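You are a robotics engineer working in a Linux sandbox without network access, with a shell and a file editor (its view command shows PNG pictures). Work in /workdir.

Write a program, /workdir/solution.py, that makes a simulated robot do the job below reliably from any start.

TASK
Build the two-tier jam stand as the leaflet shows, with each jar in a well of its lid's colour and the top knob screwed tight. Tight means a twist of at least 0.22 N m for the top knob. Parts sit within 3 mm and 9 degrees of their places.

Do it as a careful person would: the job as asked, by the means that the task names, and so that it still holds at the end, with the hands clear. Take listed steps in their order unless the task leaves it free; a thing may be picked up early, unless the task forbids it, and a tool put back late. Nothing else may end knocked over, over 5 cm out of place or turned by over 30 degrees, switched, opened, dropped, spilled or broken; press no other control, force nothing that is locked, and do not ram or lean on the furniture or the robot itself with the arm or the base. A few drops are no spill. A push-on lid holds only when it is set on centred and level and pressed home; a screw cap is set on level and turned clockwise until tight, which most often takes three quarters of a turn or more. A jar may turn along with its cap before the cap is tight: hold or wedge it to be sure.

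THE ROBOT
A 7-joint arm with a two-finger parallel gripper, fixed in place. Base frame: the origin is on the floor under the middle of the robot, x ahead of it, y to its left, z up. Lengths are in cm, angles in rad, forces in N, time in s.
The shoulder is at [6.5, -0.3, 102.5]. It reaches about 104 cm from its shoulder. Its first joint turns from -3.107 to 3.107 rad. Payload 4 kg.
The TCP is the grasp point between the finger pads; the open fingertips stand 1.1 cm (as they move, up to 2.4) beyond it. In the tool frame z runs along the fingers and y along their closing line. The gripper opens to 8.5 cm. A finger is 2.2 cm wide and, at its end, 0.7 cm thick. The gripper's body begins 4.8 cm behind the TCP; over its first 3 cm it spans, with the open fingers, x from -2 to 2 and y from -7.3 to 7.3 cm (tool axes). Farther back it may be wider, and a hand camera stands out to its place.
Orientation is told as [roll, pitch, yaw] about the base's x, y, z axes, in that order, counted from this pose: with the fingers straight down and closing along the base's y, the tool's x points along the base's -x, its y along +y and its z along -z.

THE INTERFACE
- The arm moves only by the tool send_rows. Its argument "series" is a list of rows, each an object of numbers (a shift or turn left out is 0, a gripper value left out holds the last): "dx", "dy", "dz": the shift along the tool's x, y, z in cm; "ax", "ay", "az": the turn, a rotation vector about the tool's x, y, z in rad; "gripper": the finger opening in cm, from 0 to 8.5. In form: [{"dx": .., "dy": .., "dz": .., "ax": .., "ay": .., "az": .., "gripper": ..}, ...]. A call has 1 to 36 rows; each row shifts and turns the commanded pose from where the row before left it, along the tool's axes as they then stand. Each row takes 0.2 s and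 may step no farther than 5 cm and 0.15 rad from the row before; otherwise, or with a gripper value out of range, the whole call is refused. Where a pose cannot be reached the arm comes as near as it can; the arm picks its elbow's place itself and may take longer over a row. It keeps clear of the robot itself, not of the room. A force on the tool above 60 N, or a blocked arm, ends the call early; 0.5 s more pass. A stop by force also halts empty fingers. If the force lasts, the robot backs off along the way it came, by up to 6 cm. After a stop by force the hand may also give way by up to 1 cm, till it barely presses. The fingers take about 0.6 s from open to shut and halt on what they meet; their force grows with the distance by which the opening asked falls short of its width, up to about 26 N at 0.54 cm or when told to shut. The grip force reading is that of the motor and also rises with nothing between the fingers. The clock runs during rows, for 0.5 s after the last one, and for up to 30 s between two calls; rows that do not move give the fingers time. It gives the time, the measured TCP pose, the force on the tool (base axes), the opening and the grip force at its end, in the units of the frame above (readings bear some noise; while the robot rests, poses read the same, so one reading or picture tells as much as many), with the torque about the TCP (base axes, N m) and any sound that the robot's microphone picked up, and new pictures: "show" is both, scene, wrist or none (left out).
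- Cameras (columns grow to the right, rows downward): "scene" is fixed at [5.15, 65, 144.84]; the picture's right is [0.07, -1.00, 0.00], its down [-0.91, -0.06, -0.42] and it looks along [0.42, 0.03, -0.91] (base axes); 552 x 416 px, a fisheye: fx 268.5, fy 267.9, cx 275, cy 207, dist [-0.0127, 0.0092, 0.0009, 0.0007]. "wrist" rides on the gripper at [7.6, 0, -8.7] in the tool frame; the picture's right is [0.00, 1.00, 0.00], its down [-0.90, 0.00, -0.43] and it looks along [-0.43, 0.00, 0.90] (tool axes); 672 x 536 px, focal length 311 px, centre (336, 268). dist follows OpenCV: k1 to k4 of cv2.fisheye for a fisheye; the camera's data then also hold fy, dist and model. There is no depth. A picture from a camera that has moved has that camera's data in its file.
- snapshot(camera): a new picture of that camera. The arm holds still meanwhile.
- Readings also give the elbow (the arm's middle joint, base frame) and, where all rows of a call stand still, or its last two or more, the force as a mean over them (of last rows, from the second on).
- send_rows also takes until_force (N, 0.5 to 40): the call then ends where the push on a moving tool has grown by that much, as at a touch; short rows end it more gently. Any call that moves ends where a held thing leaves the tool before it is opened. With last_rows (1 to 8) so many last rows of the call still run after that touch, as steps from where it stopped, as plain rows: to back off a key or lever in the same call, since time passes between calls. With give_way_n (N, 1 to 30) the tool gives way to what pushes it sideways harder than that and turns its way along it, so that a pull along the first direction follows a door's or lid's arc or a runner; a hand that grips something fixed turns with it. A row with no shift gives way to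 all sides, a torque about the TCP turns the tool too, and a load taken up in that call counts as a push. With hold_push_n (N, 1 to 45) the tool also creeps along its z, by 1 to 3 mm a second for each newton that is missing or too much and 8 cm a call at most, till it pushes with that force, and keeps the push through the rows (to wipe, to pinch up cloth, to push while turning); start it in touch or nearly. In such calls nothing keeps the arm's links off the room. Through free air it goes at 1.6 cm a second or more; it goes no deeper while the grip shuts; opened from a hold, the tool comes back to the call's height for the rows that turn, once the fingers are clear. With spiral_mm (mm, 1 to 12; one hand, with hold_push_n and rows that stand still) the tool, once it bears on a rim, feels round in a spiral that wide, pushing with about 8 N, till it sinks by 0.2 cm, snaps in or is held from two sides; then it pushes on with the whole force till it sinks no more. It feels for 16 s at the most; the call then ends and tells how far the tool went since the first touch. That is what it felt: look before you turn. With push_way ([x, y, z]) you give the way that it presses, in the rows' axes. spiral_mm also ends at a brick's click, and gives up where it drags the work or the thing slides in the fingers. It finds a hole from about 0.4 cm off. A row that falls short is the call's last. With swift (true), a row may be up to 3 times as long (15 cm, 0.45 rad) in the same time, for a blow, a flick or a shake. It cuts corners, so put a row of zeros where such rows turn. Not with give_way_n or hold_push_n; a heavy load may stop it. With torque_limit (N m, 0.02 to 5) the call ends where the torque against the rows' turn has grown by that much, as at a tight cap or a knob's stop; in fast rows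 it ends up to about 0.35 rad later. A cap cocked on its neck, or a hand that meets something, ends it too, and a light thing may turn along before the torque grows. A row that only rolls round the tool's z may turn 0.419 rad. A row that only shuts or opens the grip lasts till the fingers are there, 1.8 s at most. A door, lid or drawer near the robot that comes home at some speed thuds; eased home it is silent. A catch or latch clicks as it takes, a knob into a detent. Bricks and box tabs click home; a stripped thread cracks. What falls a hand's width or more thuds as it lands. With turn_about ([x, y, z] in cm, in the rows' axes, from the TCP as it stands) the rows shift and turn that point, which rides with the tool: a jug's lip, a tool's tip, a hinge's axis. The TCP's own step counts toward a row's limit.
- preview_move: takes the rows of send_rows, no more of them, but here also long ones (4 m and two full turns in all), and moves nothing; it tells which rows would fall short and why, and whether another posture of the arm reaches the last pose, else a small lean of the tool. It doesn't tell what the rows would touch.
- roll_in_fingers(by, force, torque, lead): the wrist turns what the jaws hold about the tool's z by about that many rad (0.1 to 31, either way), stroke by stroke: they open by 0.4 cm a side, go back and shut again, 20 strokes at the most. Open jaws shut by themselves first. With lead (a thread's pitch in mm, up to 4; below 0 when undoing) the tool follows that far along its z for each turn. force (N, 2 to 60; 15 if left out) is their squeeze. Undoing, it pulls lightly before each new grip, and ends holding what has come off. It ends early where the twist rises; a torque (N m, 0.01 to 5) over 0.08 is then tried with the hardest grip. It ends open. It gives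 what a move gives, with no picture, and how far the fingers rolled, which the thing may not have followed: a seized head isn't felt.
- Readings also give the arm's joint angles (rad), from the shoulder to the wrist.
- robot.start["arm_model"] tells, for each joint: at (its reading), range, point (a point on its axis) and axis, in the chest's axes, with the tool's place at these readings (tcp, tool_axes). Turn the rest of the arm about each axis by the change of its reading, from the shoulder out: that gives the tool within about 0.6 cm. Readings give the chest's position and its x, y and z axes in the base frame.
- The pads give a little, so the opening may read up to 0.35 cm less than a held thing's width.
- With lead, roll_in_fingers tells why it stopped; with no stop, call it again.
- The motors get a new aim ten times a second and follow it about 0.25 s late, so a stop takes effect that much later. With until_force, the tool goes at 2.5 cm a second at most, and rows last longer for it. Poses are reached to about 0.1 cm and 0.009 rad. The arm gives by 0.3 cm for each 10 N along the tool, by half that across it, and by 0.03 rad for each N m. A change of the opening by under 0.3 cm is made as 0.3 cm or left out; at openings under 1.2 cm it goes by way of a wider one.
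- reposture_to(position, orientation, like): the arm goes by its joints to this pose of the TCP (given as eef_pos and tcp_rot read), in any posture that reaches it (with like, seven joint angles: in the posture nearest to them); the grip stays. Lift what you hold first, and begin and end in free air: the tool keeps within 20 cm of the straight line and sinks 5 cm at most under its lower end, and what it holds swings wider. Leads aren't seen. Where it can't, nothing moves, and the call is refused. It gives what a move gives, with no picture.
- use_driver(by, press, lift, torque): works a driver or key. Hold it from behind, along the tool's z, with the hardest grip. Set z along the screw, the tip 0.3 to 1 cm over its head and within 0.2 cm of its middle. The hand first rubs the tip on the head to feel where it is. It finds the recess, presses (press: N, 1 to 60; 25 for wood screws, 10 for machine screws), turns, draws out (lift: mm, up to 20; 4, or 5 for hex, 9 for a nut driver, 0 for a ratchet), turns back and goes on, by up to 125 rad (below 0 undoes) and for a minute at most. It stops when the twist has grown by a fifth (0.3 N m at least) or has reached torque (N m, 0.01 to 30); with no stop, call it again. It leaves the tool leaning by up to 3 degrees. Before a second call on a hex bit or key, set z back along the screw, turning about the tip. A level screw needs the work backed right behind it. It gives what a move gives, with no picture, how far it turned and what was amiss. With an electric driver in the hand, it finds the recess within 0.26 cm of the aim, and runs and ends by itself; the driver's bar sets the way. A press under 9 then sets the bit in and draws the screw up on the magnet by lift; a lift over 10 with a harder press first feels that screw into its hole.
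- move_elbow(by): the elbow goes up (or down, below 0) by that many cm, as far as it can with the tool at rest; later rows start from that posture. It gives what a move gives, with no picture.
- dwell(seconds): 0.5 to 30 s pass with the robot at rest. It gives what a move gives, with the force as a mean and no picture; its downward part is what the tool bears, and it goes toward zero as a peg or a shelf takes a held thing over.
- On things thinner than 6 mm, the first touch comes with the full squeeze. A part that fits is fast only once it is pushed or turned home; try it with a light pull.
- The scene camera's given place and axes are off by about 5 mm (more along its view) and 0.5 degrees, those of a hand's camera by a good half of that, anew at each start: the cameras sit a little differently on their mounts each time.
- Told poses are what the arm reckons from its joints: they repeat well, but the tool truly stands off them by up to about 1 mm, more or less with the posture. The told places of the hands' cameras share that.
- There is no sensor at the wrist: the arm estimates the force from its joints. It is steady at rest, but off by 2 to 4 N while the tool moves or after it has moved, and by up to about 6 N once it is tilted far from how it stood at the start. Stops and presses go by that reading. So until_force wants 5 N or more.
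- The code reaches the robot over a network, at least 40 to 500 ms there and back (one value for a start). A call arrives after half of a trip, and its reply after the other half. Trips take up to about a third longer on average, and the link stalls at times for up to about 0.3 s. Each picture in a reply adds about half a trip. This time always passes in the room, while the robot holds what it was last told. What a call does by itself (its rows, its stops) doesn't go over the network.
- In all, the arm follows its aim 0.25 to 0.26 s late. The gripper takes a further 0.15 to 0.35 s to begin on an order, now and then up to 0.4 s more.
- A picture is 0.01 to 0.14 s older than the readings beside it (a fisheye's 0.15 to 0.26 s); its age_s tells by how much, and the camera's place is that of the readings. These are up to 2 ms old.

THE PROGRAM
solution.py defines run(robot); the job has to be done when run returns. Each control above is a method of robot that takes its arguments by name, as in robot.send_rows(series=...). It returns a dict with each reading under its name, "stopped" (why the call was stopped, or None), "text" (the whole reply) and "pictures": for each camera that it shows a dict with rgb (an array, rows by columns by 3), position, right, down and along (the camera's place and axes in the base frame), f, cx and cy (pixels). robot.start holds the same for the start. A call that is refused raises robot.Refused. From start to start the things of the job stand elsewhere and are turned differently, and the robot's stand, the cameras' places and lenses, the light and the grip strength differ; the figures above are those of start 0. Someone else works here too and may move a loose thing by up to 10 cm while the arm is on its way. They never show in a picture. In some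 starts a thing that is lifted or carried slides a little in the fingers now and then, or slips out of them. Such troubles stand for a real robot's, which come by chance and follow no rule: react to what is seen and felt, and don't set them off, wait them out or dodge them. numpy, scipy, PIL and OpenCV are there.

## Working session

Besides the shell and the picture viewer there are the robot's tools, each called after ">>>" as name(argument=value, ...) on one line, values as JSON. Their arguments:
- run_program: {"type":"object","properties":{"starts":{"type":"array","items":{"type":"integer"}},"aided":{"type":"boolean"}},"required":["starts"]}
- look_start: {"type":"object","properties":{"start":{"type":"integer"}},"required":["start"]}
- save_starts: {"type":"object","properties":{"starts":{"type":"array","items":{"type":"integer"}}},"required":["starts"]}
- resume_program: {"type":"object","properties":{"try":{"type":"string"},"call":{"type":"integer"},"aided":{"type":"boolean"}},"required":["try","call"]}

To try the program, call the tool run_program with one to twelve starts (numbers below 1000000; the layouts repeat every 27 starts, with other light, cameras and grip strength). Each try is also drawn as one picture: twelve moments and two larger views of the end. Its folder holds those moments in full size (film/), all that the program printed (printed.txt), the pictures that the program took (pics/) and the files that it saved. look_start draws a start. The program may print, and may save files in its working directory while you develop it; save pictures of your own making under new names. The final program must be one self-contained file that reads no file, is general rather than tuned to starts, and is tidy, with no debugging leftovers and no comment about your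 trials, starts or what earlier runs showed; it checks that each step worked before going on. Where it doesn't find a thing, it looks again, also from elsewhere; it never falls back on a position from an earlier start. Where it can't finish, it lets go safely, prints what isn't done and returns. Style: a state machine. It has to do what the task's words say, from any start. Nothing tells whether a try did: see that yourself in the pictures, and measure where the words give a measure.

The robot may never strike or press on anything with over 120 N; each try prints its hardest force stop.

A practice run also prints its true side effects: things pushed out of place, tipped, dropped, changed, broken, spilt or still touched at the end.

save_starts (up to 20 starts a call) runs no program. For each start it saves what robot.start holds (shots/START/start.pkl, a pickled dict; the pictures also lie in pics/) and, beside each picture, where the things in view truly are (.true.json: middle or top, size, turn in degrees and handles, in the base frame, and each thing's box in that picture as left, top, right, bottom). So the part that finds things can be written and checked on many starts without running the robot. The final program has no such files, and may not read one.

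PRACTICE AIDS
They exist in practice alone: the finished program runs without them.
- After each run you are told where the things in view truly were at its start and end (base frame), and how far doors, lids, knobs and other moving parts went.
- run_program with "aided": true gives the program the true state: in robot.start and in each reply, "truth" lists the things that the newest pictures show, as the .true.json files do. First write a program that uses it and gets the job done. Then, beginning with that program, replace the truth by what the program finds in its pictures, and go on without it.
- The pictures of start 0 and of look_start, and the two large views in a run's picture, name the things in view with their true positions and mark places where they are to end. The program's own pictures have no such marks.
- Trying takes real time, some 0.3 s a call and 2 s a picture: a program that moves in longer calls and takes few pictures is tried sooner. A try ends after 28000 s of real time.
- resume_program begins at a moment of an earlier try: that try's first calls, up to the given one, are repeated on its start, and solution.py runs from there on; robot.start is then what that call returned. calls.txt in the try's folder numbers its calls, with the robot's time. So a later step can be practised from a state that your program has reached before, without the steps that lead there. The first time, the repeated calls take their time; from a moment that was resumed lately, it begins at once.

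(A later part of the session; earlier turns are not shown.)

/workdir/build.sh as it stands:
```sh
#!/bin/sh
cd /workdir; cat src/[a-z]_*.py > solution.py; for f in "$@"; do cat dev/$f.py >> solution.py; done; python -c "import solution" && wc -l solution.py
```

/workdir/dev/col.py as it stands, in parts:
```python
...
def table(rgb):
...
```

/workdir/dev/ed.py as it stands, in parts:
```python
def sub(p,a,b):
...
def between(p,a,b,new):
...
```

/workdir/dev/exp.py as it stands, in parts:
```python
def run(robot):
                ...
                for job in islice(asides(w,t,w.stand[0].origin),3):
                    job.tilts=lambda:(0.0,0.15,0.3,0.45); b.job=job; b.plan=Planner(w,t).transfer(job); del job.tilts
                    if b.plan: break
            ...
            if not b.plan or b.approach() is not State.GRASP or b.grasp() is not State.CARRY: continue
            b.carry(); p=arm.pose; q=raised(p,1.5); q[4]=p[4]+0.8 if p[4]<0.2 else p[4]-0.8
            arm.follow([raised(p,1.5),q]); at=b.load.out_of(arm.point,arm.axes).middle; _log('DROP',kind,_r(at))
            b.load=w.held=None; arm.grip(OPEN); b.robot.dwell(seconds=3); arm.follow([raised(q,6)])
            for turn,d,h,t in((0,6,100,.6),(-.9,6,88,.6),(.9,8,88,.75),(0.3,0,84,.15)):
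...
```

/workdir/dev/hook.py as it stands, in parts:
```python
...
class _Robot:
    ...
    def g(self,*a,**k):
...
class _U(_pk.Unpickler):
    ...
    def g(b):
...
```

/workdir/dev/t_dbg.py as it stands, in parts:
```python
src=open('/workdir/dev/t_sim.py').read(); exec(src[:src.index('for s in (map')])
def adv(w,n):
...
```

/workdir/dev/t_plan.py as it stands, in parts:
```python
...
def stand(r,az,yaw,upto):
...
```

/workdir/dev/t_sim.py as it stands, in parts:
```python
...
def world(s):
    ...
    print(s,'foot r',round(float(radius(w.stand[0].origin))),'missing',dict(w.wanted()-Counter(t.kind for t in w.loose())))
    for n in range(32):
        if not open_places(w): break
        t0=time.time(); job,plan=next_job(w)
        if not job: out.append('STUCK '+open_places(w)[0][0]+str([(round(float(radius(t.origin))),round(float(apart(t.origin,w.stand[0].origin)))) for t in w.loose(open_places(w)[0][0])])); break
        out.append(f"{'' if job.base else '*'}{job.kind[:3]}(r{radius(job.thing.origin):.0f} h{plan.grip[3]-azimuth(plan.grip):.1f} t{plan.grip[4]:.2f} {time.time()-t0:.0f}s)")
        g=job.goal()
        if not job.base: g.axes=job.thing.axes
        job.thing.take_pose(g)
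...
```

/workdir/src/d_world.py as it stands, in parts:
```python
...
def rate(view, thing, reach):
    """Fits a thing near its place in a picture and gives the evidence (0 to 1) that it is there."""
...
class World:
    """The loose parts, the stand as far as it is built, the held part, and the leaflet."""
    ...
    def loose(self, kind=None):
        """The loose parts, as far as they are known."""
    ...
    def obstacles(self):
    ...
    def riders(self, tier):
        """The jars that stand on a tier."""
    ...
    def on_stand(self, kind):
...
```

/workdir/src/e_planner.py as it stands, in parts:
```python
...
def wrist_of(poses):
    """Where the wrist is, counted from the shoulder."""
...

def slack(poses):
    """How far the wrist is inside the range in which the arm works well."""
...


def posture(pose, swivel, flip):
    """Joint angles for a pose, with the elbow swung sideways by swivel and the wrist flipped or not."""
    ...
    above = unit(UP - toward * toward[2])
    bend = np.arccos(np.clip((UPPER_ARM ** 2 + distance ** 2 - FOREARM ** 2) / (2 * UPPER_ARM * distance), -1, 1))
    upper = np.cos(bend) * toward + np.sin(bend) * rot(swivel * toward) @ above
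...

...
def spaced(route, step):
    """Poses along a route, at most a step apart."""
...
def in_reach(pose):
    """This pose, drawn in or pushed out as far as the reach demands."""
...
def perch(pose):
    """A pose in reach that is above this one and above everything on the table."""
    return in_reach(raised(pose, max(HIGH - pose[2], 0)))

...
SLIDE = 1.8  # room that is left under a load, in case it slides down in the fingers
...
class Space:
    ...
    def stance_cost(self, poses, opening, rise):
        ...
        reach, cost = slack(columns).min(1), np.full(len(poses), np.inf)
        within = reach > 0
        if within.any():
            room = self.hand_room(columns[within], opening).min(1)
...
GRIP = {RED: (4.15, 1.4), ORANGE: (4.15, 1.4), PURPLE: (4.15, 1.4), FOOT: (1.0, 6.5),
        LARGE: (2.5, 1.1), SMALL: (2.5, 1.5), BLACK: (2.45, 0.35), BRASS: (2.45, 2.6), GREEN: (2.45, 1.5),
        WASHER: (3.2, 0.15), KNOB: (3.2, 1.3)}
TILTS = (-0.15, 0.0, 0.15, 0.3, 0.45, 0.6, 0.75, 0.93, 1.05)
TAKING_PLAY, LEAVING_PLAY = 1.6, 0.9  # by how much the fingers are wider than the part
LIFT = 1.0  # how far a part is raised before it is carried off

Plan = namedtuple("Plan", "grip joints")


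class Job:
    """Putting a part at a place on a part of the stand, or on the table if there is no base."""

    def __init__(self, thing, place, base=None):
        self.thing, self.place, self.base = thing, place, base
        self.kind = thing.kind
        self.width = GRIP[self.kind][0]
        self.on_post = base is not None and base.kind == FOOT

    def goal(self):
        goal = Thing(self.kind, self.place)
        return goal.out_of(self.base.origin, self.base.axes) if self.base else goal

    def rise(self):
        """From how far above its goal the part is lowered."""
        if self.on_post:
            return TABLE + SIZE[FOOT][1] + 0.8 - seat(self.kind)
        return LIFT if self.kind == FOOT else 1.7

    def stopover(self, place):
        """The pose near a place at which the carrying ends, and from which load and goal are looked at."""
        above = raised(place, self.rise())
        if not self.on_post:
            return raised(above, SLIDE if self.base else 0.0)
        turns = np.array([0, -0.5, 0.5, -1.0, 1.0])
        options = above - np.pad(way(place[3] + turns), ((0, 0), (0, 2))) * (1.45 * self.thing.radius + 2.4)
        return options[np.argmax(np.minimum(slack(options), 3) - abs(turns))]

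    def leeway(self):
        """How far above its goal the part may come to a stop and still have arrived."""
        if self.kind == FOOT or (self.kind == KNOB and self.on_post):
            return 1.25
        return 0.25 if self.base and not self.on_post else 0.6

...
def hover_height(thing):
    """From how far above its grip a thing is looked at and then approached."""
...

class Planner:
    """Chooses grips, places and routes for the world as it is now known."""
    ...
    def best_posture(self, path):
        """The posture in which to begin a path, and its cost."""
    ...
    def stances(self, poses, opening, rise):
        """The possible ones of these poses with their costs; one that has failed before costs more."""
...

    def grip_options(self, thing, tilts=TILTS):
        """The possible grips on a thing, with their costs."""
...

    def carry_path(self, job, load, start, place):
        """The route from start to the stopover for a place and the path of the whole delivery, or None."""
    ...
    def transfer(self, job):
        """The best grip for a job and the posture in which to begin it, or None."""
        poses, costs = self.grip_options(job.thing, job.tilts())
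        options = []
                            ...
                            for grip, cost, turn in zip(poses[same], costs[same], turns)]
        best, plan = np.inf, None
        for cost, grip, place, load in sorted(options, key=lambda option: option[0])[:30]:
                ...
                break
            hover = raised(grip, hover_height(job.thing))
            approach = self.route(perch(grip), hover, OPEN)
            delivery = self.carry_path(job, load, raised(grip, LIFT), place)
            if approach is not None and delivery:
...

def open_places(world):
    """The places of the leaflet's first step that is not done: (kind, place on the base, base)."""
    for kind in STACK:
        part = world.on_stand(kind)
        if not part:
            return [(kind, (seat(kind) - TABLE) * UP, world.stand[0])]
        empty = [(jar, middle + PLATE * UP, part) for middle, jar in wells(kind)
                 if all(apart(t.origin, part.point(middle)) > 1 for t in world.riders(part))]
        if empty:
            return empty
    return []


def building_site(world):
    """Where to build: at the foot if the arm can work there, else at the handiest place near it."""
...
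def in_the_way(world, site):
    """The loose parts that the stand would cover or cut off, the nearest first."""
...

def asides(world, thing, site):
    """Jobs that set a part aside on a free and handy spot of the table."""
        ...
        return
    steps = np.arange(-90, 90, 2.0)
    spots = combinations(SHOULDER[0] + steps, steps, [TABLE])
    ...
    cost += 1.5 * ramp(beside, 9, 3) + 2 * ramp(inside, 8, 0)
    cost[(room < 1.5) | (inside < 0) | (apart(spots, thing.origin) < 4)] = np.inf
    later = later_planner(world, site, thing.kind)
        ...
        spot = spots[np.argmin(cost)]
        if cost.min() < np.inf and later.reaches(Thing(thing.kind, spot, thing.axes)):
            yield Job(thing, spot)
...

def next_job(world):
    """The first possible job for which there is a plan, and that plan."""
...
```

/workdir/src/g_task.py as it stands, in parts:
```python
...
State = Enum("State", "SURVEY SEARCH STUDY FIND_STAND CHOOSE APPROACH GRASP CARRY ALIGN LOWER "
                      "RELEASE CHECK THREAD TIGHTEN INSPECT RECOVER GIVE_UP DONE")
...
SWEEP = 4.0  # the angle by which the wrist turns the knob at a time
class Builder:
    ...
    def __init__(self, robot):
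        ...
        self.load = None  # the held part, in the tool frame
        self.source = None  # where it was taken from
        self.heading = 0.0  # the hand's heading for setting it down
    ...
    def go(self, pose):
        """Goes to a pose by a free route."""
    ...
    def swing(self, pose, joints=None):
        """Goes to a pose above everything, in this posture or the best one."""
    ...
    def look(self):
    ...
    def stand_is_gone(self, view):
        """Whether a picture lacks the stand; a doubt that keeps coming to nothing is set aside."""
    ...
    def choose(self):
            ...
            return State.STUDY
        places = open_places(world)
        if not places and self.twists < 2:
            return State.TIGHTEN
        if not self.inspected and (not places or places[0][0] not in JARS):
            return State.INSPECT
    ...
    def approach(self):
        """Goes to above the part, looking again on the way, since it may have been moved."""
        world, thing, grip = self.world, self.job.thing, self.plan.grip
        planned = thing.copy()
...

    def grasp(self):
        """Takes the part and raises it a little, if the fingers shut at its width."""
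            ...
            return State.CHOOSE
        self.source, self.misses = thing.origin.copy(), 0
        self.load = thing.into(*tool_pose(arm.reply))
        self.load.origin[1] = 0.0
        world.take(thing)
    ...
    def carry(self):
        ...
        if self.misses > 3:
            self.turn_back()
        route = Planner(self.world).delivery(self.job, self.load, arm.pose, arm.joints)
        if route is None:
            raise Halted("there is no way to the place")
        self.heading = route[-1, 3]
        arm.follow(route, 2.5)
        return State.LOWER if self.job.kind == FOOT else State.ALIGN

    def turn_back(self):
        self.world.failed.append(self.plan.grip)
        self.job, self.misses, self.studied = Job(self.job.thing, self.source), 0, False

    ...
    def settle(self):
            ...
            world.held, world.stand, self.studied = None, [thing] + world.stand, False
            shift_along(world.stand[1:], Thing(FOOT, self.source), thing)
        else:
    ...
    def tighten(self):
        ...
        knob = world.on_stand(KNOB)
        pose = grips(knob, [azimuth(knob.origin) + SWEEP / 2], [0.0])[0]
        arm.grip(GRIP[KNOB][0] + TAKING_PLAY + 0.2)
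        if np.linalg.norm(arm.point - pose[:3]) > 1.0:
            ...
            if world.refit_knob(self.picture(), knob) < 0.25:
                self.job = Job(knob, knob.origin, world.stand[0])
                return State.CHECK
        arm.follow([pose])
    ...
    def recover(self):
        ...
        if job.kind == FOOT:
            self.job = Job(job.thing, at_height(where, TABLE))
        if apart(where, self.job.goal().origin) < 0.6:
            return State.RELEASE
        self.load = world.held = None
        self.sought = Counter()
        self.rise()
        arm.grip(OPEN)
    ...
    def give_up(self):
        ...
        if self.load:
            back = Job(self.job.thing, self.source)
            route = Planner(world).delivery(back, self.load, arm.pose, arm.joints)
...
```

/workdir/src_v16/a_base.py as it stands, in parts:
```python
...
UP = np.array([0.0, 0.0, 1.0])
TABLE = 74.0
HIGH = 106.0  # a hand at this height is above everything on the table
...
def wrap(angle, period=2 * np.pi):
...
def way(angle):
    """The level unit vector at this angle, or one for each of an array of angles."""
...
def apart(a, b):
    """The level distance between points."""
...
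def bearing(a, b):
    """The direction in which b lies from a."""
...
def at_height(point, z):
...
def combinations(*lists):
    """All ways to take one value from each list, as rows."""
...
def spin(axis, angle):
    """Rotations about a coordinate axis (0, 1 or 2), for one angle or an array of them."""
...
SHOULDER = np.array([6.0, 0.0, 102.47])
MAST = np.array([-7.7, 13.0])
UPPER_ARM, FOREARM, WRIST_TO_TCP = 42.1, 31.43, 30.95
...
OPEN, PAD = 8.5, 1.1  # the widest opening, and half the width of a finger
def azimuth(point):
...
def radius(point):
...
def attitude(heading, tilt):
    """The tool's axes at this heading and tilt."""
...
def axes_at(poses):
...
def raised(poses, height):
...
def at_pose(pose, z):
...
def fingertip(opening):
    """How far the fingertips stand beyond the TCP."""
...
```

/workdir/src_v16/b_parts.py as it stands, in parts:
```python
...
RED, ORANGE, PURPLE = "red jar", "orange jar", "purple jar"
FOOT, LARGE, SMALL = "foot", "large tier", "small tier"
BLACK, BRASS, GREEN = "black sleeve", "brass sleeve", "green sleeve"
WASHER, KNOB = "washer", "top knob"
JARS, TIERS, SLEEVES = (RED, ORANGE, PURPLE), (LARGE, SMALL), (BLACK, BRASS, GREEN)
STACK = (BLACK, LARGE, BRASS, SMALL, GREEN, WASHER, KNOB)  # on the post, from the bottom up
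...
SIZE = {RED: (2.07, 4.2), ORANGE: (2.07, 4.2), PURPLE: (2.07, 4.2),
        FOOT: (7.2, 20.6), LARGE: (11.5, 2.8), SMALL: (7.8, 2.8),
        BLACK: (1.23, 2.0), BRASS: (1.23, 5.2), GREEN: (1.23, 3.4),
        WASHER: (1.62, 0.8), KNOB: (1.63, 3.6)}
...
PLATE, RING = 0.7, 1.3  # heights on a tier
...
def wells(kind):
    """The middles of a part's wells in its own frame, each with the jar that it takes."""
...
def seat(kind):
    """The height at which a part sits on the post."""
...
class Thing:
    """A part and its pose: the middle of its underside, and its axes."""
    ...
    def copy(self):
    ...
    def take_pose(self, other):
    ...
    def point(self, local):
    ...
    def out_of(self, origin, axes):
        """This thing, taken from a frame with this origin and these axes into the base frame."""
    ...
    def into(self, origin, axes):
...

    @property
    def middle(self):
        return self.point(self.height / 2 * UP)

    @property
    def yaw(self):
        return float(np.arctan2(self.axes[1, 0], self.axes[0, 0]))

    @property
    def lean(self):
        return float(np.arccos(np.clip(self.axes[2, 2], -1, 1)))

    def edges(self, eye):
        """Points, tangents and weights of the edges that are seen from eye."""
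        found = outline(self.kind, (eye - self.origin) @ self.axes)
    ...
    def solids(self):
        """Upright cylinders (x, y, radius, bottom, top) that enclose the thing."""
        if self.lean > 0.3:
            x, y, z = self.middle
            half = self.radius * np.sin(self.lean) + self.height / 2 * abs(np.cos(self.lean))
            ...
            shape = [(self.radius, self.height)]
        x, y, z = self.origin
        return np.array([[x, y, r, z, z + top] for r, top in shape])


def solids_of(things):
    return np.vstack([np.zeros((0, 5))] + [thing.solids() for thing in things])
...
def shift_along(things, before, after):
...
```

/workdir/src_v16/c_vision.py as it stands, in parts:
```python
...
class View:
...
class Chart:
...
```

```bash
cd /workdir && python - <<'E'
exec(open('/workdir/dev/ed.py').read())
P='src/e_planner.py'; T='src/g_task.py'
between(P,'def slack(poses)','def posture(','''def corner_angle(side, other, opposite):
    """The angle between two sides of a triangle."""
    return np.arccos(np.clip((side ** 2 + other ** 2 - opposite ** 2) / (2 * side * other), -1, 1))


def slack(poses):
    """How far the wrist is inside the range of reach and bend in which the arm works well."""
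    wrist = wrist_of(poses)
    distance, outward = np.linalg.norm(wrist, axis=-1), apart(wrist, (0, 0))
    inner = np.minimum(distance - 27, np.minimum(outward, apart(wrist + SHOULDER, MAST)) - 14)
    droop = corner_angle(FOREARM, distance, UPPER_ARM) - np.arctan2(wrist[..., 2], outward)
    forearm = (spin(2, bearing((0, 0), wrist)) @ spin(1, droop))[..., 0]
    bend = np.arccos(np.clip((forearm * axes_at(poses)[..., 2]).sum(-1), -1, 1))
    return np.minimum(np.minimum(72.4 - distance, inner / 2), 20 * (1.98 - bend))


''')
sub(P,"bend = np.arccos(np.clip((UPPER_ARM ** 2 + distance ** 2 - FOREARM ** 2) / (2 * UPPER_ARM * distance), -1, 1))","bend = corner_angle(UPPER_ARM, distance, FOREARM)")
sub(P,"    return in_reach(raised(pose, max(HIGH - pose[2], 0)))","    return in_reach(np.maximum(pose, [-np.inf, -np.inf, HIGH, -np.inf, 0]))")
sub('dev/exp.py',"(0.0,0.15,0.3,0.45)","(-0.15,0.0,0.15,0.3)")
sub('dev/exp.py',"q[4]=p[4]+0.8 if p[4]<0.2 else p[4]-0.8","q[4]=p[4]+(0.9 if kind in JARS+(BLACK,WASHER) else 0.5)")
sub('dev/exp.py',"arm.follow([raised(q,6)])","arm.follow([raised(q,4),raised(p,8)])")
E
./build.sh hook exp && python dev/snap.py 023_start2 19r 20r 21r 22r
```

```text
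2268 solution.py
```

View /workdir/pics/a.png

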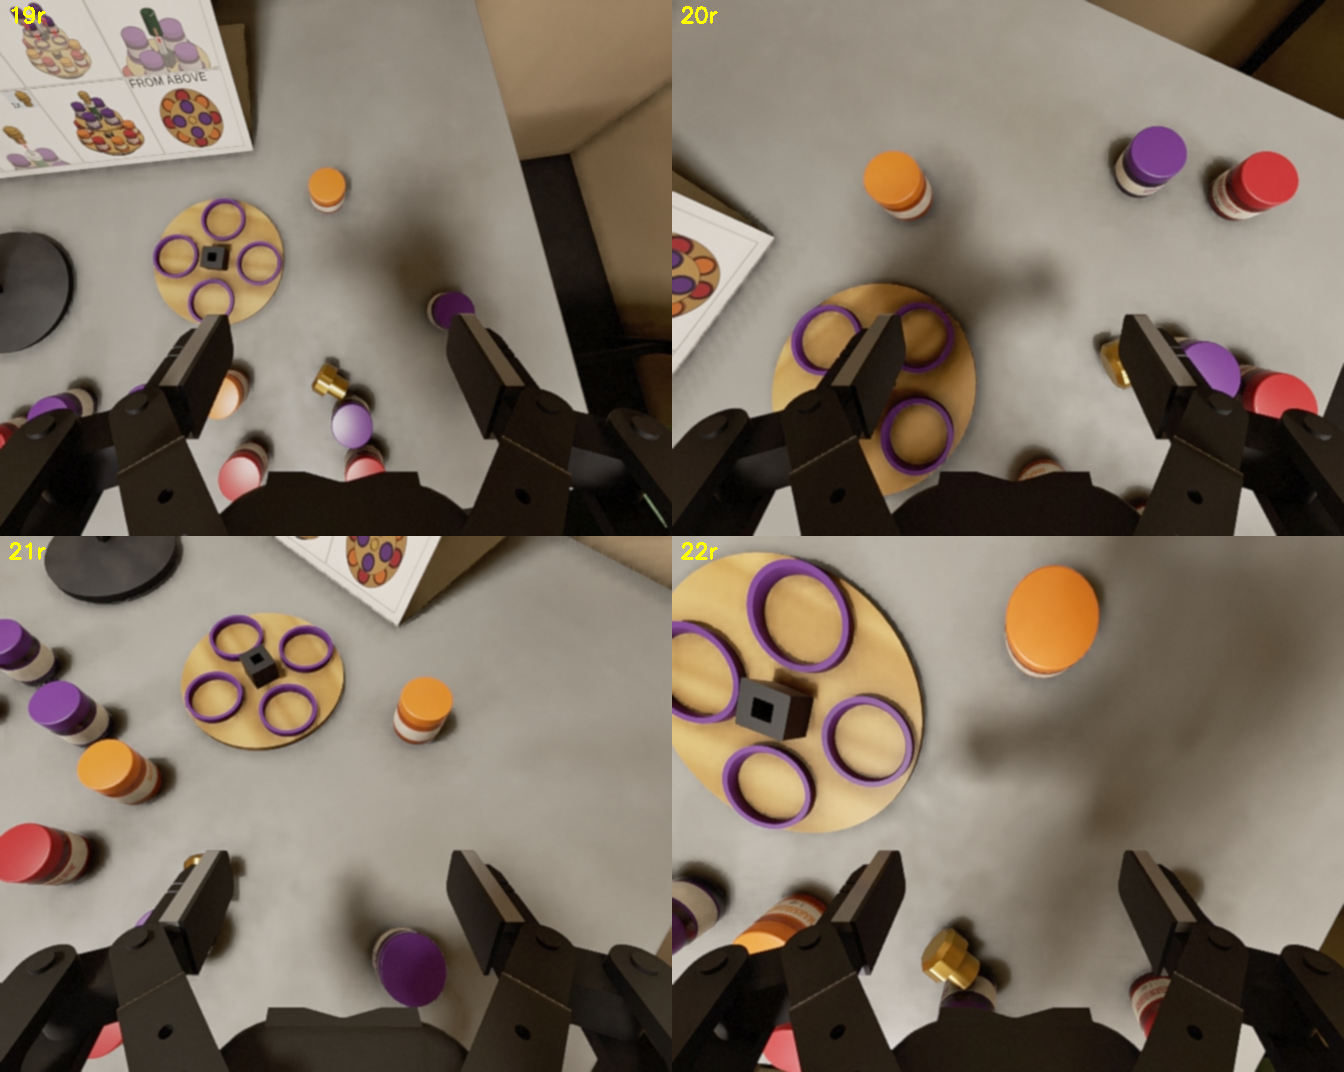

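```bash
cd /workdir && python - <<'E'
exec(open('/workdir/dev/ed.py').read())
P='src/e_planner.py'; T='src/g_task.py'; B='src/b_parts.py'
sub(B,'''    def edges(self, eye):
        """Points''','''    @property
    def upright(self):
        return self.lean < 0.6

    @property
    def lying(self):
        return abs(self.lean - np.pi / 2) < 0.9

    def edges(self, eye):
        """Points''')
sub(B,'''def solids_of(things):''','''def resting(kind, spot, lean=0.0, yaw=0.0):
    """A part that rests with its middle above a spot, its top leaning toward yaw."""
    thing = Thing(kind, spot, spin(2, yaw) @ spin(1, lean))
    thing.origin += spot + UP * (thing.radius if thing.lying else thing.height / 2) - thing.middle
    return thing


def solids_of(things):''')
between(B,'        if self.lean > 0.3:\n            x, y, z','        if self.kind == FOOT','''        if self.lying:
            overhang = max(self.height / 2 - 0.6 * self.radius, 0)
            middles = self.middle + np.outer((-overhang, 0, overhang), self.axes[:, 2])
            return np.array([[x, y, 1.05 * self.radius, z - self.radius, z + self.radius] for x, y, z in middles])
''')
between(B,'        x, y, z = self.origin\n','\n\ndef resting','''        x, y, z = self.middle - self.height / 2 * UP
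        sway = np.sin(self.lean) * (self.lean > 0.1)
        return np.array([[x, y, r, z - sway * r, z + top + sway * r] for r, top in shape])
''')
between(P,'TILTS = (','class Planner','''TILTS = (-0.15, 0.0, 0.15, 0.3, 0.45, 0.6, 0.75, 0.93, 1.05)
TURNING_TILTS = (TILTS[-1] - np.pi / 2, TILTS[-1])  # between these, a fallen part gets a quarter turn
TAKING_PLAY, LEAVING_PLAY = 1.6, 0.9  # by how much the fingers are wider than the part

Plan = namedtuple("Plan", "grip joints")


class Job:
    """Bringing a part to a place, which is given on a part of the stand or, with no base, on the table.

    A part is held across its axis, unless it lies and is to be taken endwise.
    """

    def __init__(self, thing, place, base=None, endwise=False):
        self.thing, self.place, self.base, self.endwise = thing, place, base, endwise
        self.kind = thing.kind
        self.width = thing.height if endwise else GRIP[self.kind][0]
        self.on_post = base is not None and base.kind == FOOT
        self.lift = 3.5 if abs(thing.lean - place.lean) > 0.7 else 1.0
        self.hover = max(7.0, thing.height + 2.0) - GRIP[self.kind][1]  # from here above, the grip is approached

    def goal(self):
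        return self.place.out_of(self.base.origin, self.base.axes) if self.base else self.place.copy()

    def rise(self):
        """From how far above its goal the part is lowered."""
        if self.on_post:
            return TABLE + SIZE[FOOT][1] + 0.8 - seat(self.kind)
        return max(self.lift, 1.7 * (self.kind != FOOT))

    def stopover(self, place):
        """The pose near a place at which the carrying ends, and from which load and goal are looked at."""
        above = raised(place, self.rise())
        if not self.on_post:
            return raised(above, SLIDE if self.base else 0.0)
        turns = np.array([0, -0.5, 0.5, -1.0, 1.0])
        options = above - np.pad(way(place[3] + turns), ((0, 0), (0, 2))) * (1.45 * self.thing.radius + 2.4)
        return options[np.argmax(np.minimum(slack(options), 3) - abs(turns))]

    def leeway(self):
        """How far above its goal the part may come to a stop and still have arrived."""
        if not self.base or self.kind == KNOB:
            return 1.25
        return 0.6 if self.on_post else 0.25

    def retreat(self):
        """How far the hand goes straight up after letting go."""
        return max(self.rise(), self.thing.height - GRIP[self.kind][1] + 1.5)

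    def headings(self, thing):
        """Headings for the hand at the part in this pose; a square or lying one allows only a few."""
        if thing.lying:
            headings = bearing((0, 0), thing.axes[:, 2]) + np.array([0, np.pi]) + self.endwise * np.pi / 2
        elif thing.radius > 5 and (thing is self.thing or self.on_post):
            headings = thing.yaw + np.arange(4) * np.pi / 2
        else:
            headings = azimuth(thing.origin) + np.linspace(-2.1, 2.1, 17)
        turns = wrap(headings - azimuth(thing.origin))
        return azimuth(thing.origin) + turns[abs(turns) < (2.6 if thing.lying else 2.2)]

    def tilts(self):
        """The hand's tilts that suit: the post has to pass the hand, and the knob is turned from above."""
        if self.kind == FOOT:
            return TILTS[-2:]
        if self.kind == KNOB and self.on_post:
            return (0.0,)
        return TURNING_TILTS if self.lift > 1 else TILTS

    def grips(self, headings, tilts):
        """The hand's poses for holding the part at each of these headings and tilts."""
        thing, low = self.thing, GRIP[self.kind][1]
        anchor = thing.point(low * UP)
        if not thing.upright:
            waist = thing.middle if self.endwise else thing.point((low + 1.3) * UP)
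            anchor = at_height(waist, max(waist[2] - 1.15, TABLE + 0.15))
        heading, tilt = combinations(headings, tilts).T
        side = np.where(tilt < 0, PAD, -PAD)[:, None]
        corner = anchor + way(heading) * side * (1 - abs(tilt[:, None]) / 0.8)
        axes = attitude(heading, tilt)
        return np.column_stack([corner - axes[..., 0] * side - axes[..., 2] * fingertip(self.width), heading, tilt])


def placings(load, goal, headings):
    """The hand's poses that bring a load (in the tool frame) to a goal, at these headings."""
    k = 2 if abs(load.axes[1, 2]) < 0.7 else 0  # an axis of the load that swings with the tilt
    held, wanted = load.axes[:, k], goal.axes[:, k] @ attitude(headings, 0.0)
    tilt = wrap(np.arctan2(held[0], -held[2]) - np.arctan2(wanted[:, 0], -wanted[:, 2]))
    return np.column_stack([goal.origin - attitude(headings, tilt) @ load.origin, headings, tilt])


''')
sub(P,'''        within = reach > 0
''','''        within = (reach > 0) & (abs(poses[:, 4] - np.mean(TURNING_TILTS)) < np.pi / 4 + 0.12)
''')
between(P,'    def grip_options','    def carry_path','''    def grip_options(self, job):
        """The possible grips for a job, with their costs."""
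        poses = job.grips(job.headings(job.thing), job.tilts())
        poses, cost = self.stances(poses, job.width + TAKING_PLAY, job.hover)
        return poses, cost + (poses[:, 4] - 0.3) ** 2

    def reaches(self, thing):
        """Whether the arm gets at a thing with ease."""
        job = Job(thing, thing)
        poses, costs = self.grip_options(job)
        for i in np.argsort(costs)[:4]:
            approach = self.route(perch(poses[i]), raised(poses[i], job.hover), OPEN)
            if approach is not None:
                path = spaced(np.vstack([approach, poses[i]]), 1.5)
                if costs[i] + self.best_posture(path)[1] < 4.2:
                    return True
        return False

    def place_options(self, job, load):
        """The possible poses for setting a load down, with their costs."""
        goal = job.goal()
        return self.stances(placings(load, goal, job.headings(goal)), job.width + LEAVING_PLAY, job.retreat())

''')
between(P,'        poses, costs = self.grip_options(job.thing, job.tilts())','        best, plan = np.inf, None','''        options, places = [], {}
        for grip, cost in zip(*self.grip_options(job)):
            load = job.thing.into(grip[:3], axes_at(grip))
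            hold = (grip[4], *load.axes[:, 2].round(1))
            if hold not in places:
                places[hold] = self.place_options(job, load)
            poses, costs = places[hold]
            costs = cost + costs + 0.3 * (grip[3] - azimuth(grip) - poses[:, 3] + azimuth(poses)) ** 2
            options += [(total, grip, place, load) for total, place in zip(costs, poses)]
''')
sub(P,'''            hover = raised(grip, hover_height(job.thing))
            approach = self.route(perch(grip), hover, OPEN)
            delivery = self.carry_path(job, load, raised(grip, LIFT), place)''','''            approach = self.route(perch(grip), raised(grip, job.hover), OPEN)
            delivery = self.carry_path(job, load, raised(grip, job.lift), place)''')
between(P,'def open_places','def building_site','''def open_places(world):
    """The places of the leaflet's first step that is not done, and the part on which they are given."""
    for kind in STACK:
        part = world.on_stand(kind)
        if not part:
            return [Thing(kind, (seat(kind) - TABLE) * UP)], world.stand[0]
        empty = [Thing(jar, middle + PLATE * UP) for middle, jar in wells(kind)
                 if all(apart(t.origin, part.point(middle)) > 1 for t in world.riders(part))]
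        if empty:
            return empty, part
    return [], None


''')
between(P,'def asides(world','    steps = np.arange(-90','''def free_spots(world, thing, site):
    """Free and handy spots of the table for a part, the best first."""
''')
sub(P,"(apart(spots, thing.origin) < 4)] = np.inf","(apart(spots, thing.origin) < 4 * thing.upright)] = np.inf")
between(P,'        if cost.min() < np.inf and later.reaches','def next_job','''        if cost.min() < np.inf and later.reaches(resting(thing.kind, spot, 0.0, thing.yaw)):
            yield spot
        cost[apart(spots, spot) < 5] = np.inf


def asides(world, thing, site):
    """Jobs that stand a part on a free spot or, failing that, lay a fallen one there with its top to the robot."""
    if world.handled[thing] > 4:
        return
    spots = []
    for spot in islice(free_spots(world, thing, site), 4):
        spots.append(spot)
        yield Job(thing, resting(thing.kind, spot))
    for endwise in [False] * (not thing.upright) + [True] * thing.lying:
        for spot in spots:
            yield Job(thing, resting(thing.kind, spot, np.pi / 2, azimuth(spot) + np.pi), endwise=endwise)


def possible_jobs(world):
    """The jobs that would bring the work on, the most fitting first."""
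    foot, site = world.stand[0], building_site(world)
    for thing in world.loose():
        if not thing.upright:
            yield from asides(world, thing, site)
    if not world.on_stand(LARGE):
        for thing in in_the_way(world, site):
            yield from asides(world, thing, site)
    if apart(site, foot.origin) > 0.5:
        yield Job(foot, Thing(FOOT, site))
    places, base = open_places(world)
    jobs = [Job(thing, place, base) for place in places for thing in world.loose(place.kind)]
    jobs.sort(key=lambda job: 0.1 * apart(job.thing.origin, site) - radius(job.goal().origin))
    yield from [job for job in jobs if job.thing.upright][:8]
    for thing in dict.fromkeys(job.thing for job in jobs):
        for near in sorted(world.loose(), key=lambda t: apart(t.origin, thing.origin) - t.radius)[:3]:
            yield from asides(world, near, site)


''')
sub(B,"return self.lean < 0.6","return bool(self.lean < 0.6)")
sub(B,"return abs(self.lean - np.pi / 2) < 0.9","return bool(abs(self.lean - np.pi / 2) < np.pi / 2 - 0.6)")
sub(T,"places = open_places(world)","places, _ = open_places(world)")
sub(T,"places[0][0] not in JARS","places[0].kind not in JARS")
between(T,'        world, thing, grip = self.world, self.job.thing, self.plan.grip','    def grasp','''        world, job, grip = self.world, self.job, self.plan.grip
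        thing, planned = job.thing, job.thing.copy()
        self.swing(perch(grip), self.plan.joints)
        self.arm.grip(OPEN)
        for stage in range(4):
            view = self.look()
            if self.stand_is_gone(view):
                return State.FIND_STAND
            before = thing.copy()
            if thing.kind != FOOT and view.coverage(thing) > 0.4 and rate(view, thing, 0.9) < 0.3:
                thing.take_pose(before)
                thing.score = 0.0 if stage else thing.score
            turns = job.headings(thing) - grip[3]
            if apart(thing.middle, planned.middle) > 1.5 or thing not in world.obstacles() or min(abs(turns)) > 0.3:
                return State.CHOOSE
            target = job.grips([grip[3] + min(turns, key=abs)], grip[4:])[0]
            if stage and apart(target, self.arm.pose) < 0.6:
                self.plan = Plan(target, self.plan.joints)
                return State.GRASP
            self.go(raised(target, job.hover))
        return State.RECOVER

''')
sub(T,"raised(grip, hover_height(job.thing))","raised(grip, job.hover)")
sub(T,"self.source, self.misses = thing.origin.copy(), 0","self.source, self.misses = thing.copy(), 0")
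sub(T,"self.load.origin[1] = 0.0","self.load.origin[1] -= self.load.middle[1]")
sub(T,"raised(grip, LIFT)","raised(grip, job.lift)")
sub(T,"self.job, self.misses, self.studied = Job(self.job.thing, self.source), 0, False","self.job = Job(self.job.thing, self.source, endwise=self.job.endwise)\n        self.misses, self.studied = 0, False")
sub(T,"shift_along(world.stand[1:], Thing(FOOT, self.source), thing)","shift_along(world.stand[1:], self.source, thing)")
sub(T,'''        pose = grips(knob, [azimuth(knob.origin) + SWEEP / 2], [0.0])[0]
        arm.grip(GRIP[KNOB][0] + TAKING_PLAY + 0.2)''','''        self.job = Job(knob, knob, world.stand[0])
        pose = self.job.grips([azimuth(knob.origin) + SWEEP / 2], [0.0])[0]
        arm.grip(self.job.width + TAKING_PLAY + 0.2)''')
sub(T,'''                self.job = Job(knob, knob.origin, world.stand[0])
''','')
sub(T,"self.job = Job(job.thing, at_height(where, TABLE))","self.job = Job(job.thing, Thing(FOOT, at_height(where, TABLE)))")
between(T,"            back = Job(self.job.thing, self.source)","            self.load = world.held = None\n        self.rise()\n        return State.DONE",'''            self.turn_back()
            route = Planner(world).delivery(self.job, self.load, arm.pose, arm.joints)
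            if route is not None:
                arm.follow(route, 2.5)
            arm.feel_down(at_pose(arm.pose, TABLE + 2))
            arm.grip(self.job.width + LEAVING_PLAY)
''')
sub(T,"self.source = None  # where it was taken from","self.source = None  # how it stood when it was taken")
sub('dev/t_sim.py',"if not open_places(w): break","if not open_places(w)[0]: break")
sub('dev/t_sim.py',"open_places(w)[0][0]","open_places(w)[0][0].kind")
sub('dev/t_sim.py',"if not job.base: g.axes","if not job.base and g.radius>5: g.axes")
sub('dev/t_sim.py',"    for n in range(32):","""    import os; rng=np.random.default_rng(s)
    for t in w.loose():
        if t.radius<5 and t.kind!=WASHER and rng.random()<float(os.environ.get('FALL',0)): t.take_pose(resting(t.kind,t.origin,np.pi if t.kind not in SLEEVES and rng.random()<.25 else np.pi/2,rng.random()*6.28))
    for n in range(50):""")
sub('dev/t_sim.py',"{job.kind[:3]}(","{job.kind[:3]}{'' if job.thing.upright else '[%.0f>%.0f%s]'%(job.thing.lean/1.57,job.place.lean/1.57,'e'*job.endwise)}(")
E
./build.sh hook && FALL=0.3 timeout 550 python dev/t_sim.py 10 2 4 13
```

```text
2279 solution.py
10 foot r 46 missing {}
   *red[1>1](r61 h-2.6 t-0.15 1s) *red[1>1](r62 h0.0 t0.30 0s) *red[1>1](r62 h0.0 t0.30 0s) *red[1>1](r62 h0.0 t0.30 0s) *red[1>1](r62 h0.0 t0.30 0s) *red[1>1](r62 h0.0 t0.30 0s) *red[1>1](r62 h0.0 t0.30 0s) *red[1>1](r62 h0.0 t0.30 0s) *red[1>1](r62 h0.0 t0.30 0s) *red[1>1](r62 h0.0 t0.30 0s) *red[1>1](r62 h0.0 t0.30 0s) *red[1>1](r62 h0.0 t0.30 0s) *red[1>1](r62 h0.0 t0.30 0s) *red[1>1](r62 h0.0 t0.30 0s) *red[1>1](r62 h0.0 t0.30 0s) *red[1>1](r62 h0.0 t0.30 0s) *red[1>1](r62 h0.0 t0.30 0s) *red[1>1](r62 h0.0 t0.30 0s) *red[1>1](r62 h0.0 t0.30 0s) *red[1>1](r62 h0.0 t0.30 0s) *red[1>1](r62 h0.0 t0.30 0s) *red[1>1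](r62 h0.0 t0.30 0s) *red[1>1](r62 h0.0 t0.30 0s) *red[1>1](r62 h0.0 t0.30 0s) *red[1>1](r62 h0.0 t0.30 0s) *red[1>1](r62 h0.0 t0.30 0s) *red[1>1](r62 h0.0 t0.30 0s) *red[1>1](r62 h0.0 t0.30 0s) *red[1>1](r62 h0.0 t0.30 0s) *red[1>1](r62 h0.0 t0.30 0s) *red[1>1](r62 h0.0 t0.30 0s) *red[1>1](r62 h0.0 t0.30 0s) *red[1>1](r62 h0.0 t0.30 0s) *red[1>1](r62 h0.0 t0.30 0s) *red[1>1](r62 h0.0 t0.30 0s) *red[1>1](r62 h0.0 t0.30 0s) *red[1>1](r62 h0.0 t0.30 0s) *red[1>1](r62 h0.0 t0.30 0s) *red[1>1](r62 h0.0 t0.30 0s) *red[1>1](r62 h0.0 t0.30 0s) *red[1>1](r62 h0.0 t0.30 0s) *red[1>1](r62 h0.0 t0.30 0s) *red[1>1](r62 h0.0 t0.30 0s) *red[1>1](r62 h0.0 t0.30 0s) *red[1>1](r62 h0.0 t0.30 0s) *red[1>1](r62 h0.0 t0.30 0s) *red[1>1](r62 h0.0 t0.30 0s) *red[1>1](r62 h0.0 t0.30 0s) *red[1>1](r62 h0.0 t0.30 0s) *red[1>1](r62 h0.0 t0.30 0s) 15
2 foot r 66 missing {}
   *red[1>1](r51 h1.4 t-0.15 1s) *red[1>1](r55 h0.0 t0.30 0s) *red[1>1](r55 h0.0 t0.30 0s) *red[1>1](r55 h0.0 t0.30 0s) *red[1>1](r55 h0.0 t0.30 0s) *red[1>1](r55 h0.0 t0.30 0s) *red[1>1](r55 h0.0 t0.30 0s) *red[1>1](r55 h0.0 t0.30 0s) *red[1>1](r55 h0.0 t0.30 0s) *red[1>1](r55 h0.0 t0.30 0s) *red[1>1](r55 h0.0 t0.30 0s) *red[1>1](r55 h0.0 t0.30 0s) *red[1>1](r55 h0.0 t0.30 0s) *red[1>1](r55 h0.0 t0.30 0s) *red[1>1](r55 h0.0 t0.30 0s) *red[1>1](r55 h0.0 t0.30 0s) *red[1>1](r55 h0.0 t0.30 0s) *red[1>1](r55 h0.0 t0.30 0s) *red[1>1](r55 h0.0 t0.30 0s) *red[1>1](r55 h0.0 t0.30 0s) *red[1>1](r55 h0.0 t0.30 0s) *red[1>1](r55 h0.0 t0.30 0s) *red[1>1](r55 h0.0 t0.30 0s) *red[1>1](r55 h0.0 t0.30 0s) *red[1>1](r55 h0.0 t0.30 0s) *red[1>1](r55 h0.0 t0.30 0s) *red[1>1](r55 h0.0 t0.30 0s) *red[1>1](r55 h0.0 t0.30 0s) *red[1>1](r55 h0.0 t0.30 0s) *red[1>1](r55 h0.0 t0.30 0s) *red[1>1](r55 h0.0 t0.30 0s) *red[1>1](r55 h0.0 t0.30 0s) *red[1>1](r55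 h0.0 t0.30 0s) *red[1>1](r55 h0.0 t0.30 0s) *red[1>1](r55 h0.0 t0.30 0s) *red[1>1](r55 h0.0 t0.30 0s) *red[1>1](r55 h0.0 t0.30 0s) *red[1>1](r55 h0.0 t0.30 0s) *red[1>1](r55 h0.0 t0.30 0s) *red[1>1](r55 h0.0 t0.30 0s) *red[1>1](r55 h0.0 t0.30 0s) *red[1>1](r55 h0.0 t0.30 0s) *red[1>1](r55 h0.0 t0.30 0s) *red[1>1](r55 h0.0 t0.30 0s) *red[1>1](r55 h0.0 t0.30 0s) *red[1>1](r55 h0.0 t0.30 0s) *red[1>1](r55 h0.0 t0.30 0s) *red[1>1](r55 h0.0 t0.30 0s) *red[1>1](r55 h0.0 t0.30 0s) *red[1>1](r55 h0.0 t0.30 0s) 14
4 foot r 67 missing {}
   *red[1>0](r55 h2.3 t-0.52 1s) *pur[1>1](r76 h-0.1 t0.30 1s) *pur[1>1](r62 h-0.0 t0.30 0s) *pur[1>1](r62 h-0.0 t0.30 0s) *pur[1>1](r62 h-0.0 t0.30 0s) *pur[1>1](r62 h-0.0 t0.30 0s) *pur[1>1](r62 h-0.0 t0.30 0s) *pur[1>1](r62 h-0.0 t0.30 0s) *pur[1>1](r62 h-0.0 t0.30 0s) *pur[1>1](r62 h-0.0 t0.30 0s) *pur[1>1](r62 h-0.0 t0.30 0s) *pur[1>1](r62 h-0.0 t0.30 0s) *pur[1>1](r62 h-0.0 t0.30 0s) *pur[1>1](r62 h-0.0 t0.30 0s) *pur[1>1](r62 h-0.0 t0.30 0s) *pur[1>1](r62 h-0.0 t0.30 0s) *pur[1>1](r62 h-0.0 t0.30 0s) *pur[1>1](r62 h-0.0 t0.30 0s) *pur[1>1](r62 h-0.0 t0.30 0s) *pur[1>1](r62 h-0.0 t0.30 0s) *pur[1>1](r62 h-0.0 t0.30 0s) *pur[1>1](r62 h-0.0 t0.30 0s) *pur[1>1](r62 h-0.0 t0.30 0s) *pur[1>1](r62 h-0.0 t0.30 0s) *pur[1>1](r62 h-0.0 t0.30 0s) *pur[1>1](r62 h-0.0 t0.30 0s) *pur[1>1](r62 h-0.0 t0.30 0s) *pur[1>1](r62 h-0.0 t0.30 0s) *pur[1>1](r62 h-0.0 t0.30 0s) *pur[1>1](r62 h-0.0 t0.30 0s) *pur[1>1](r62 h-0.0 t0.30 0s) *pur[1>1](r62 h-0.0 t0.30 0s) *pur[1>1](r62 h-0.0 t0.30 0s) *pur[1>1](r62 h-0.0 t0.30 0s) *pur[1>1](r62 h-0.0 t0.30 0s) *pur[1>1](r62 h-0.0 t0.30 0s) *pur[1>1](r62 h-0.0 t0.30 0s) *pur[1>1](r62 h-0.0 t0.30 0s) *pur[1>1](r62 h-0.0 t0.30 0s) *pur[1>1](r62 h-0.0 t0.30 0s) *pur[1>1](r62 h-0.0 t0.30 0s) *pur[1>1](r62 h-0.0 t0.30 0s) *pur[1>1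](r62 h-0.0 t0.30 0s) *pur[1>1](r62 h-0.0 t0.30 0s) *pur[1>1](r62 h-0.0 t0.30 0s) *pur[1>1](r62 h-0.0 t0.30 0s) *pur[1>1](r62 h-0.0 t0.30 0s) *pur[1>1](r62 h-0.0 t0.30 0s) *pur[1>1](r62 h-0.0 t0.30 0s) *pur[1>1](r62 h-0.0 t0.30 0s) 19
13 foot r 65 missing {}
   *red[1>1e](r77 h0.8 t0.75 2s) *red[1>1](r55 h0.0 t0.30 1s) *red[1>1](r55 h0.0 t0.30 1s) *red[1>1](r55 h0.0 t0.30 1s) *red[1>1](r55 h0.0 t0.30 1s) *red[1>1](r55 h0.0 t0.30 1s) *red[1>1](r55 h0.0 t0.30 1s) *red[1>1](r55 h0.0 t0.30 1s) *red[1>1](r55 h0.0 t0.30 1s) *red[1>1](r55 h0.0 t0.30 1s) *red[1>1](r55 h0.0 t0.30 1s) *red[1>1](r55 h0.0 t0.30 1s) *red[1>1](r55 h0.0 t0.30 1s) *red[1>1](r55 h0.0 t0.30 1s) *red[1>1](r55 h0.0 t0.30 1s) *red[1>1](r55 h0.0 t0.30 1s) *red[1>1](r55 h0.0 t0.30 1s) *red[1>1](r55 h0.0 t0.30 1s) *red[1>1](r55 h0.0 t0.30 1s) *red[1>1](r55 h0.0 t0.30 1s) *red[1>1](r55 h0.0 t0.30 1s) *red[1>1](r55 h0.0 t0.30 1s) *red[1>1](r55 h0.0 t0.30 1s) *red[1>1](r55 h0.0 t0.30 1s) *red[1>1](r55 h0.0 t0.30 1s) *red[1>1](r55 h0.0 t0.30 1s) *red[1>1](r55 h0.0 t0.30 1s) *red[1>1](r55 h0.0 t0.30 1s) *red[1>1](r55 h0.0 t0.30 1s) *red[1>1](r55 h0.0 t0.30 1s) *red[1>1](r55 h0.0 t0.30 1s) *red[1>1](r55 h0.0 t0.30 1s) *red[1>1](r55 h0.0 t0.30 1s) *red[1>1](r55 h0.0 t0.30 1s) *red[1>1](r55 h0.0 t0.30 1s) *red[1>1](r55 h0.0 t0.30 1s) *red[1>1](r55 h0.0 t0.30 1s) *red[1>1](r55 h0.0 t0.30 1s) *red[1>1](r55 h0.0 t0.30 1s) *red[1>1](r55 h0.0 t0.30 1s) *red[1>1](r55 h0.0 t0.30 1s) *red[1>1](r55 h0.0 t0.30 1s) *red[1>1](r55 h0.0 t0.30 1s) *red[1>1](r55 h0.0 t0.30 1s) *red[1>1](r55 h0.0 t0.30 1s) *red[1>1](r55 h0.0 t0.30 1s) *red[1>1](r55 h0.0 t0.30 1s) *red[1>1](r55 h0.0 t0.30 1s) *red[1>1](r55 h0.0 t0.30 1s) *red[1>1](r55 h0.0 t0.30 1s) 30
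```

```bash
cd /workdir && cat > dev/t_dbg.py <<'E'
exec(open('/workdir/dev/lib.py').read())
w=World(); w.area=np.array([[0,-90],[120,-90],[120,90],[0,90]],np.float32)[:,None]
for r in (40,50,60,70,80):
  out=[]
  for yaw in (3.14,2.4,1.6,0.8,0):
    t=resting(RED,SHOULDER*[1,1,0]+[r,0,74],np.pi/2,yaw); o=''
    for r2 in (40,46,52,58,64):
        job=Job(t,resting(RED,SHOULDER*[1,1,0]+[r2,5,74])); pl=Planner(w); p=pl.transfer(job)
        o+='.' if not len(pl.grip_options(job)[0]) else ('-' if p is None else 'AB'[int(p.grip[4]>0)])
    out.append(o)
  print(r,out)
E
python dev/t_dbg.py
```

```text
40 ['-----', 'AAAAA', 'BBBAA', 'AAAAA', '-----']
50 ['-----', 'BBBBB', 'BBBBA', 'AAAAA', 'AAAAA']
60 ['BBBBB', 'BBBBB', 'BBBBA', '-----', '-----']
70 ['BBBBB', 'BBBBB', 'AAAAA', '-----', '-----']
80 ['BBBBB', 'BBBBB', '.....', '-----', '-----']
```

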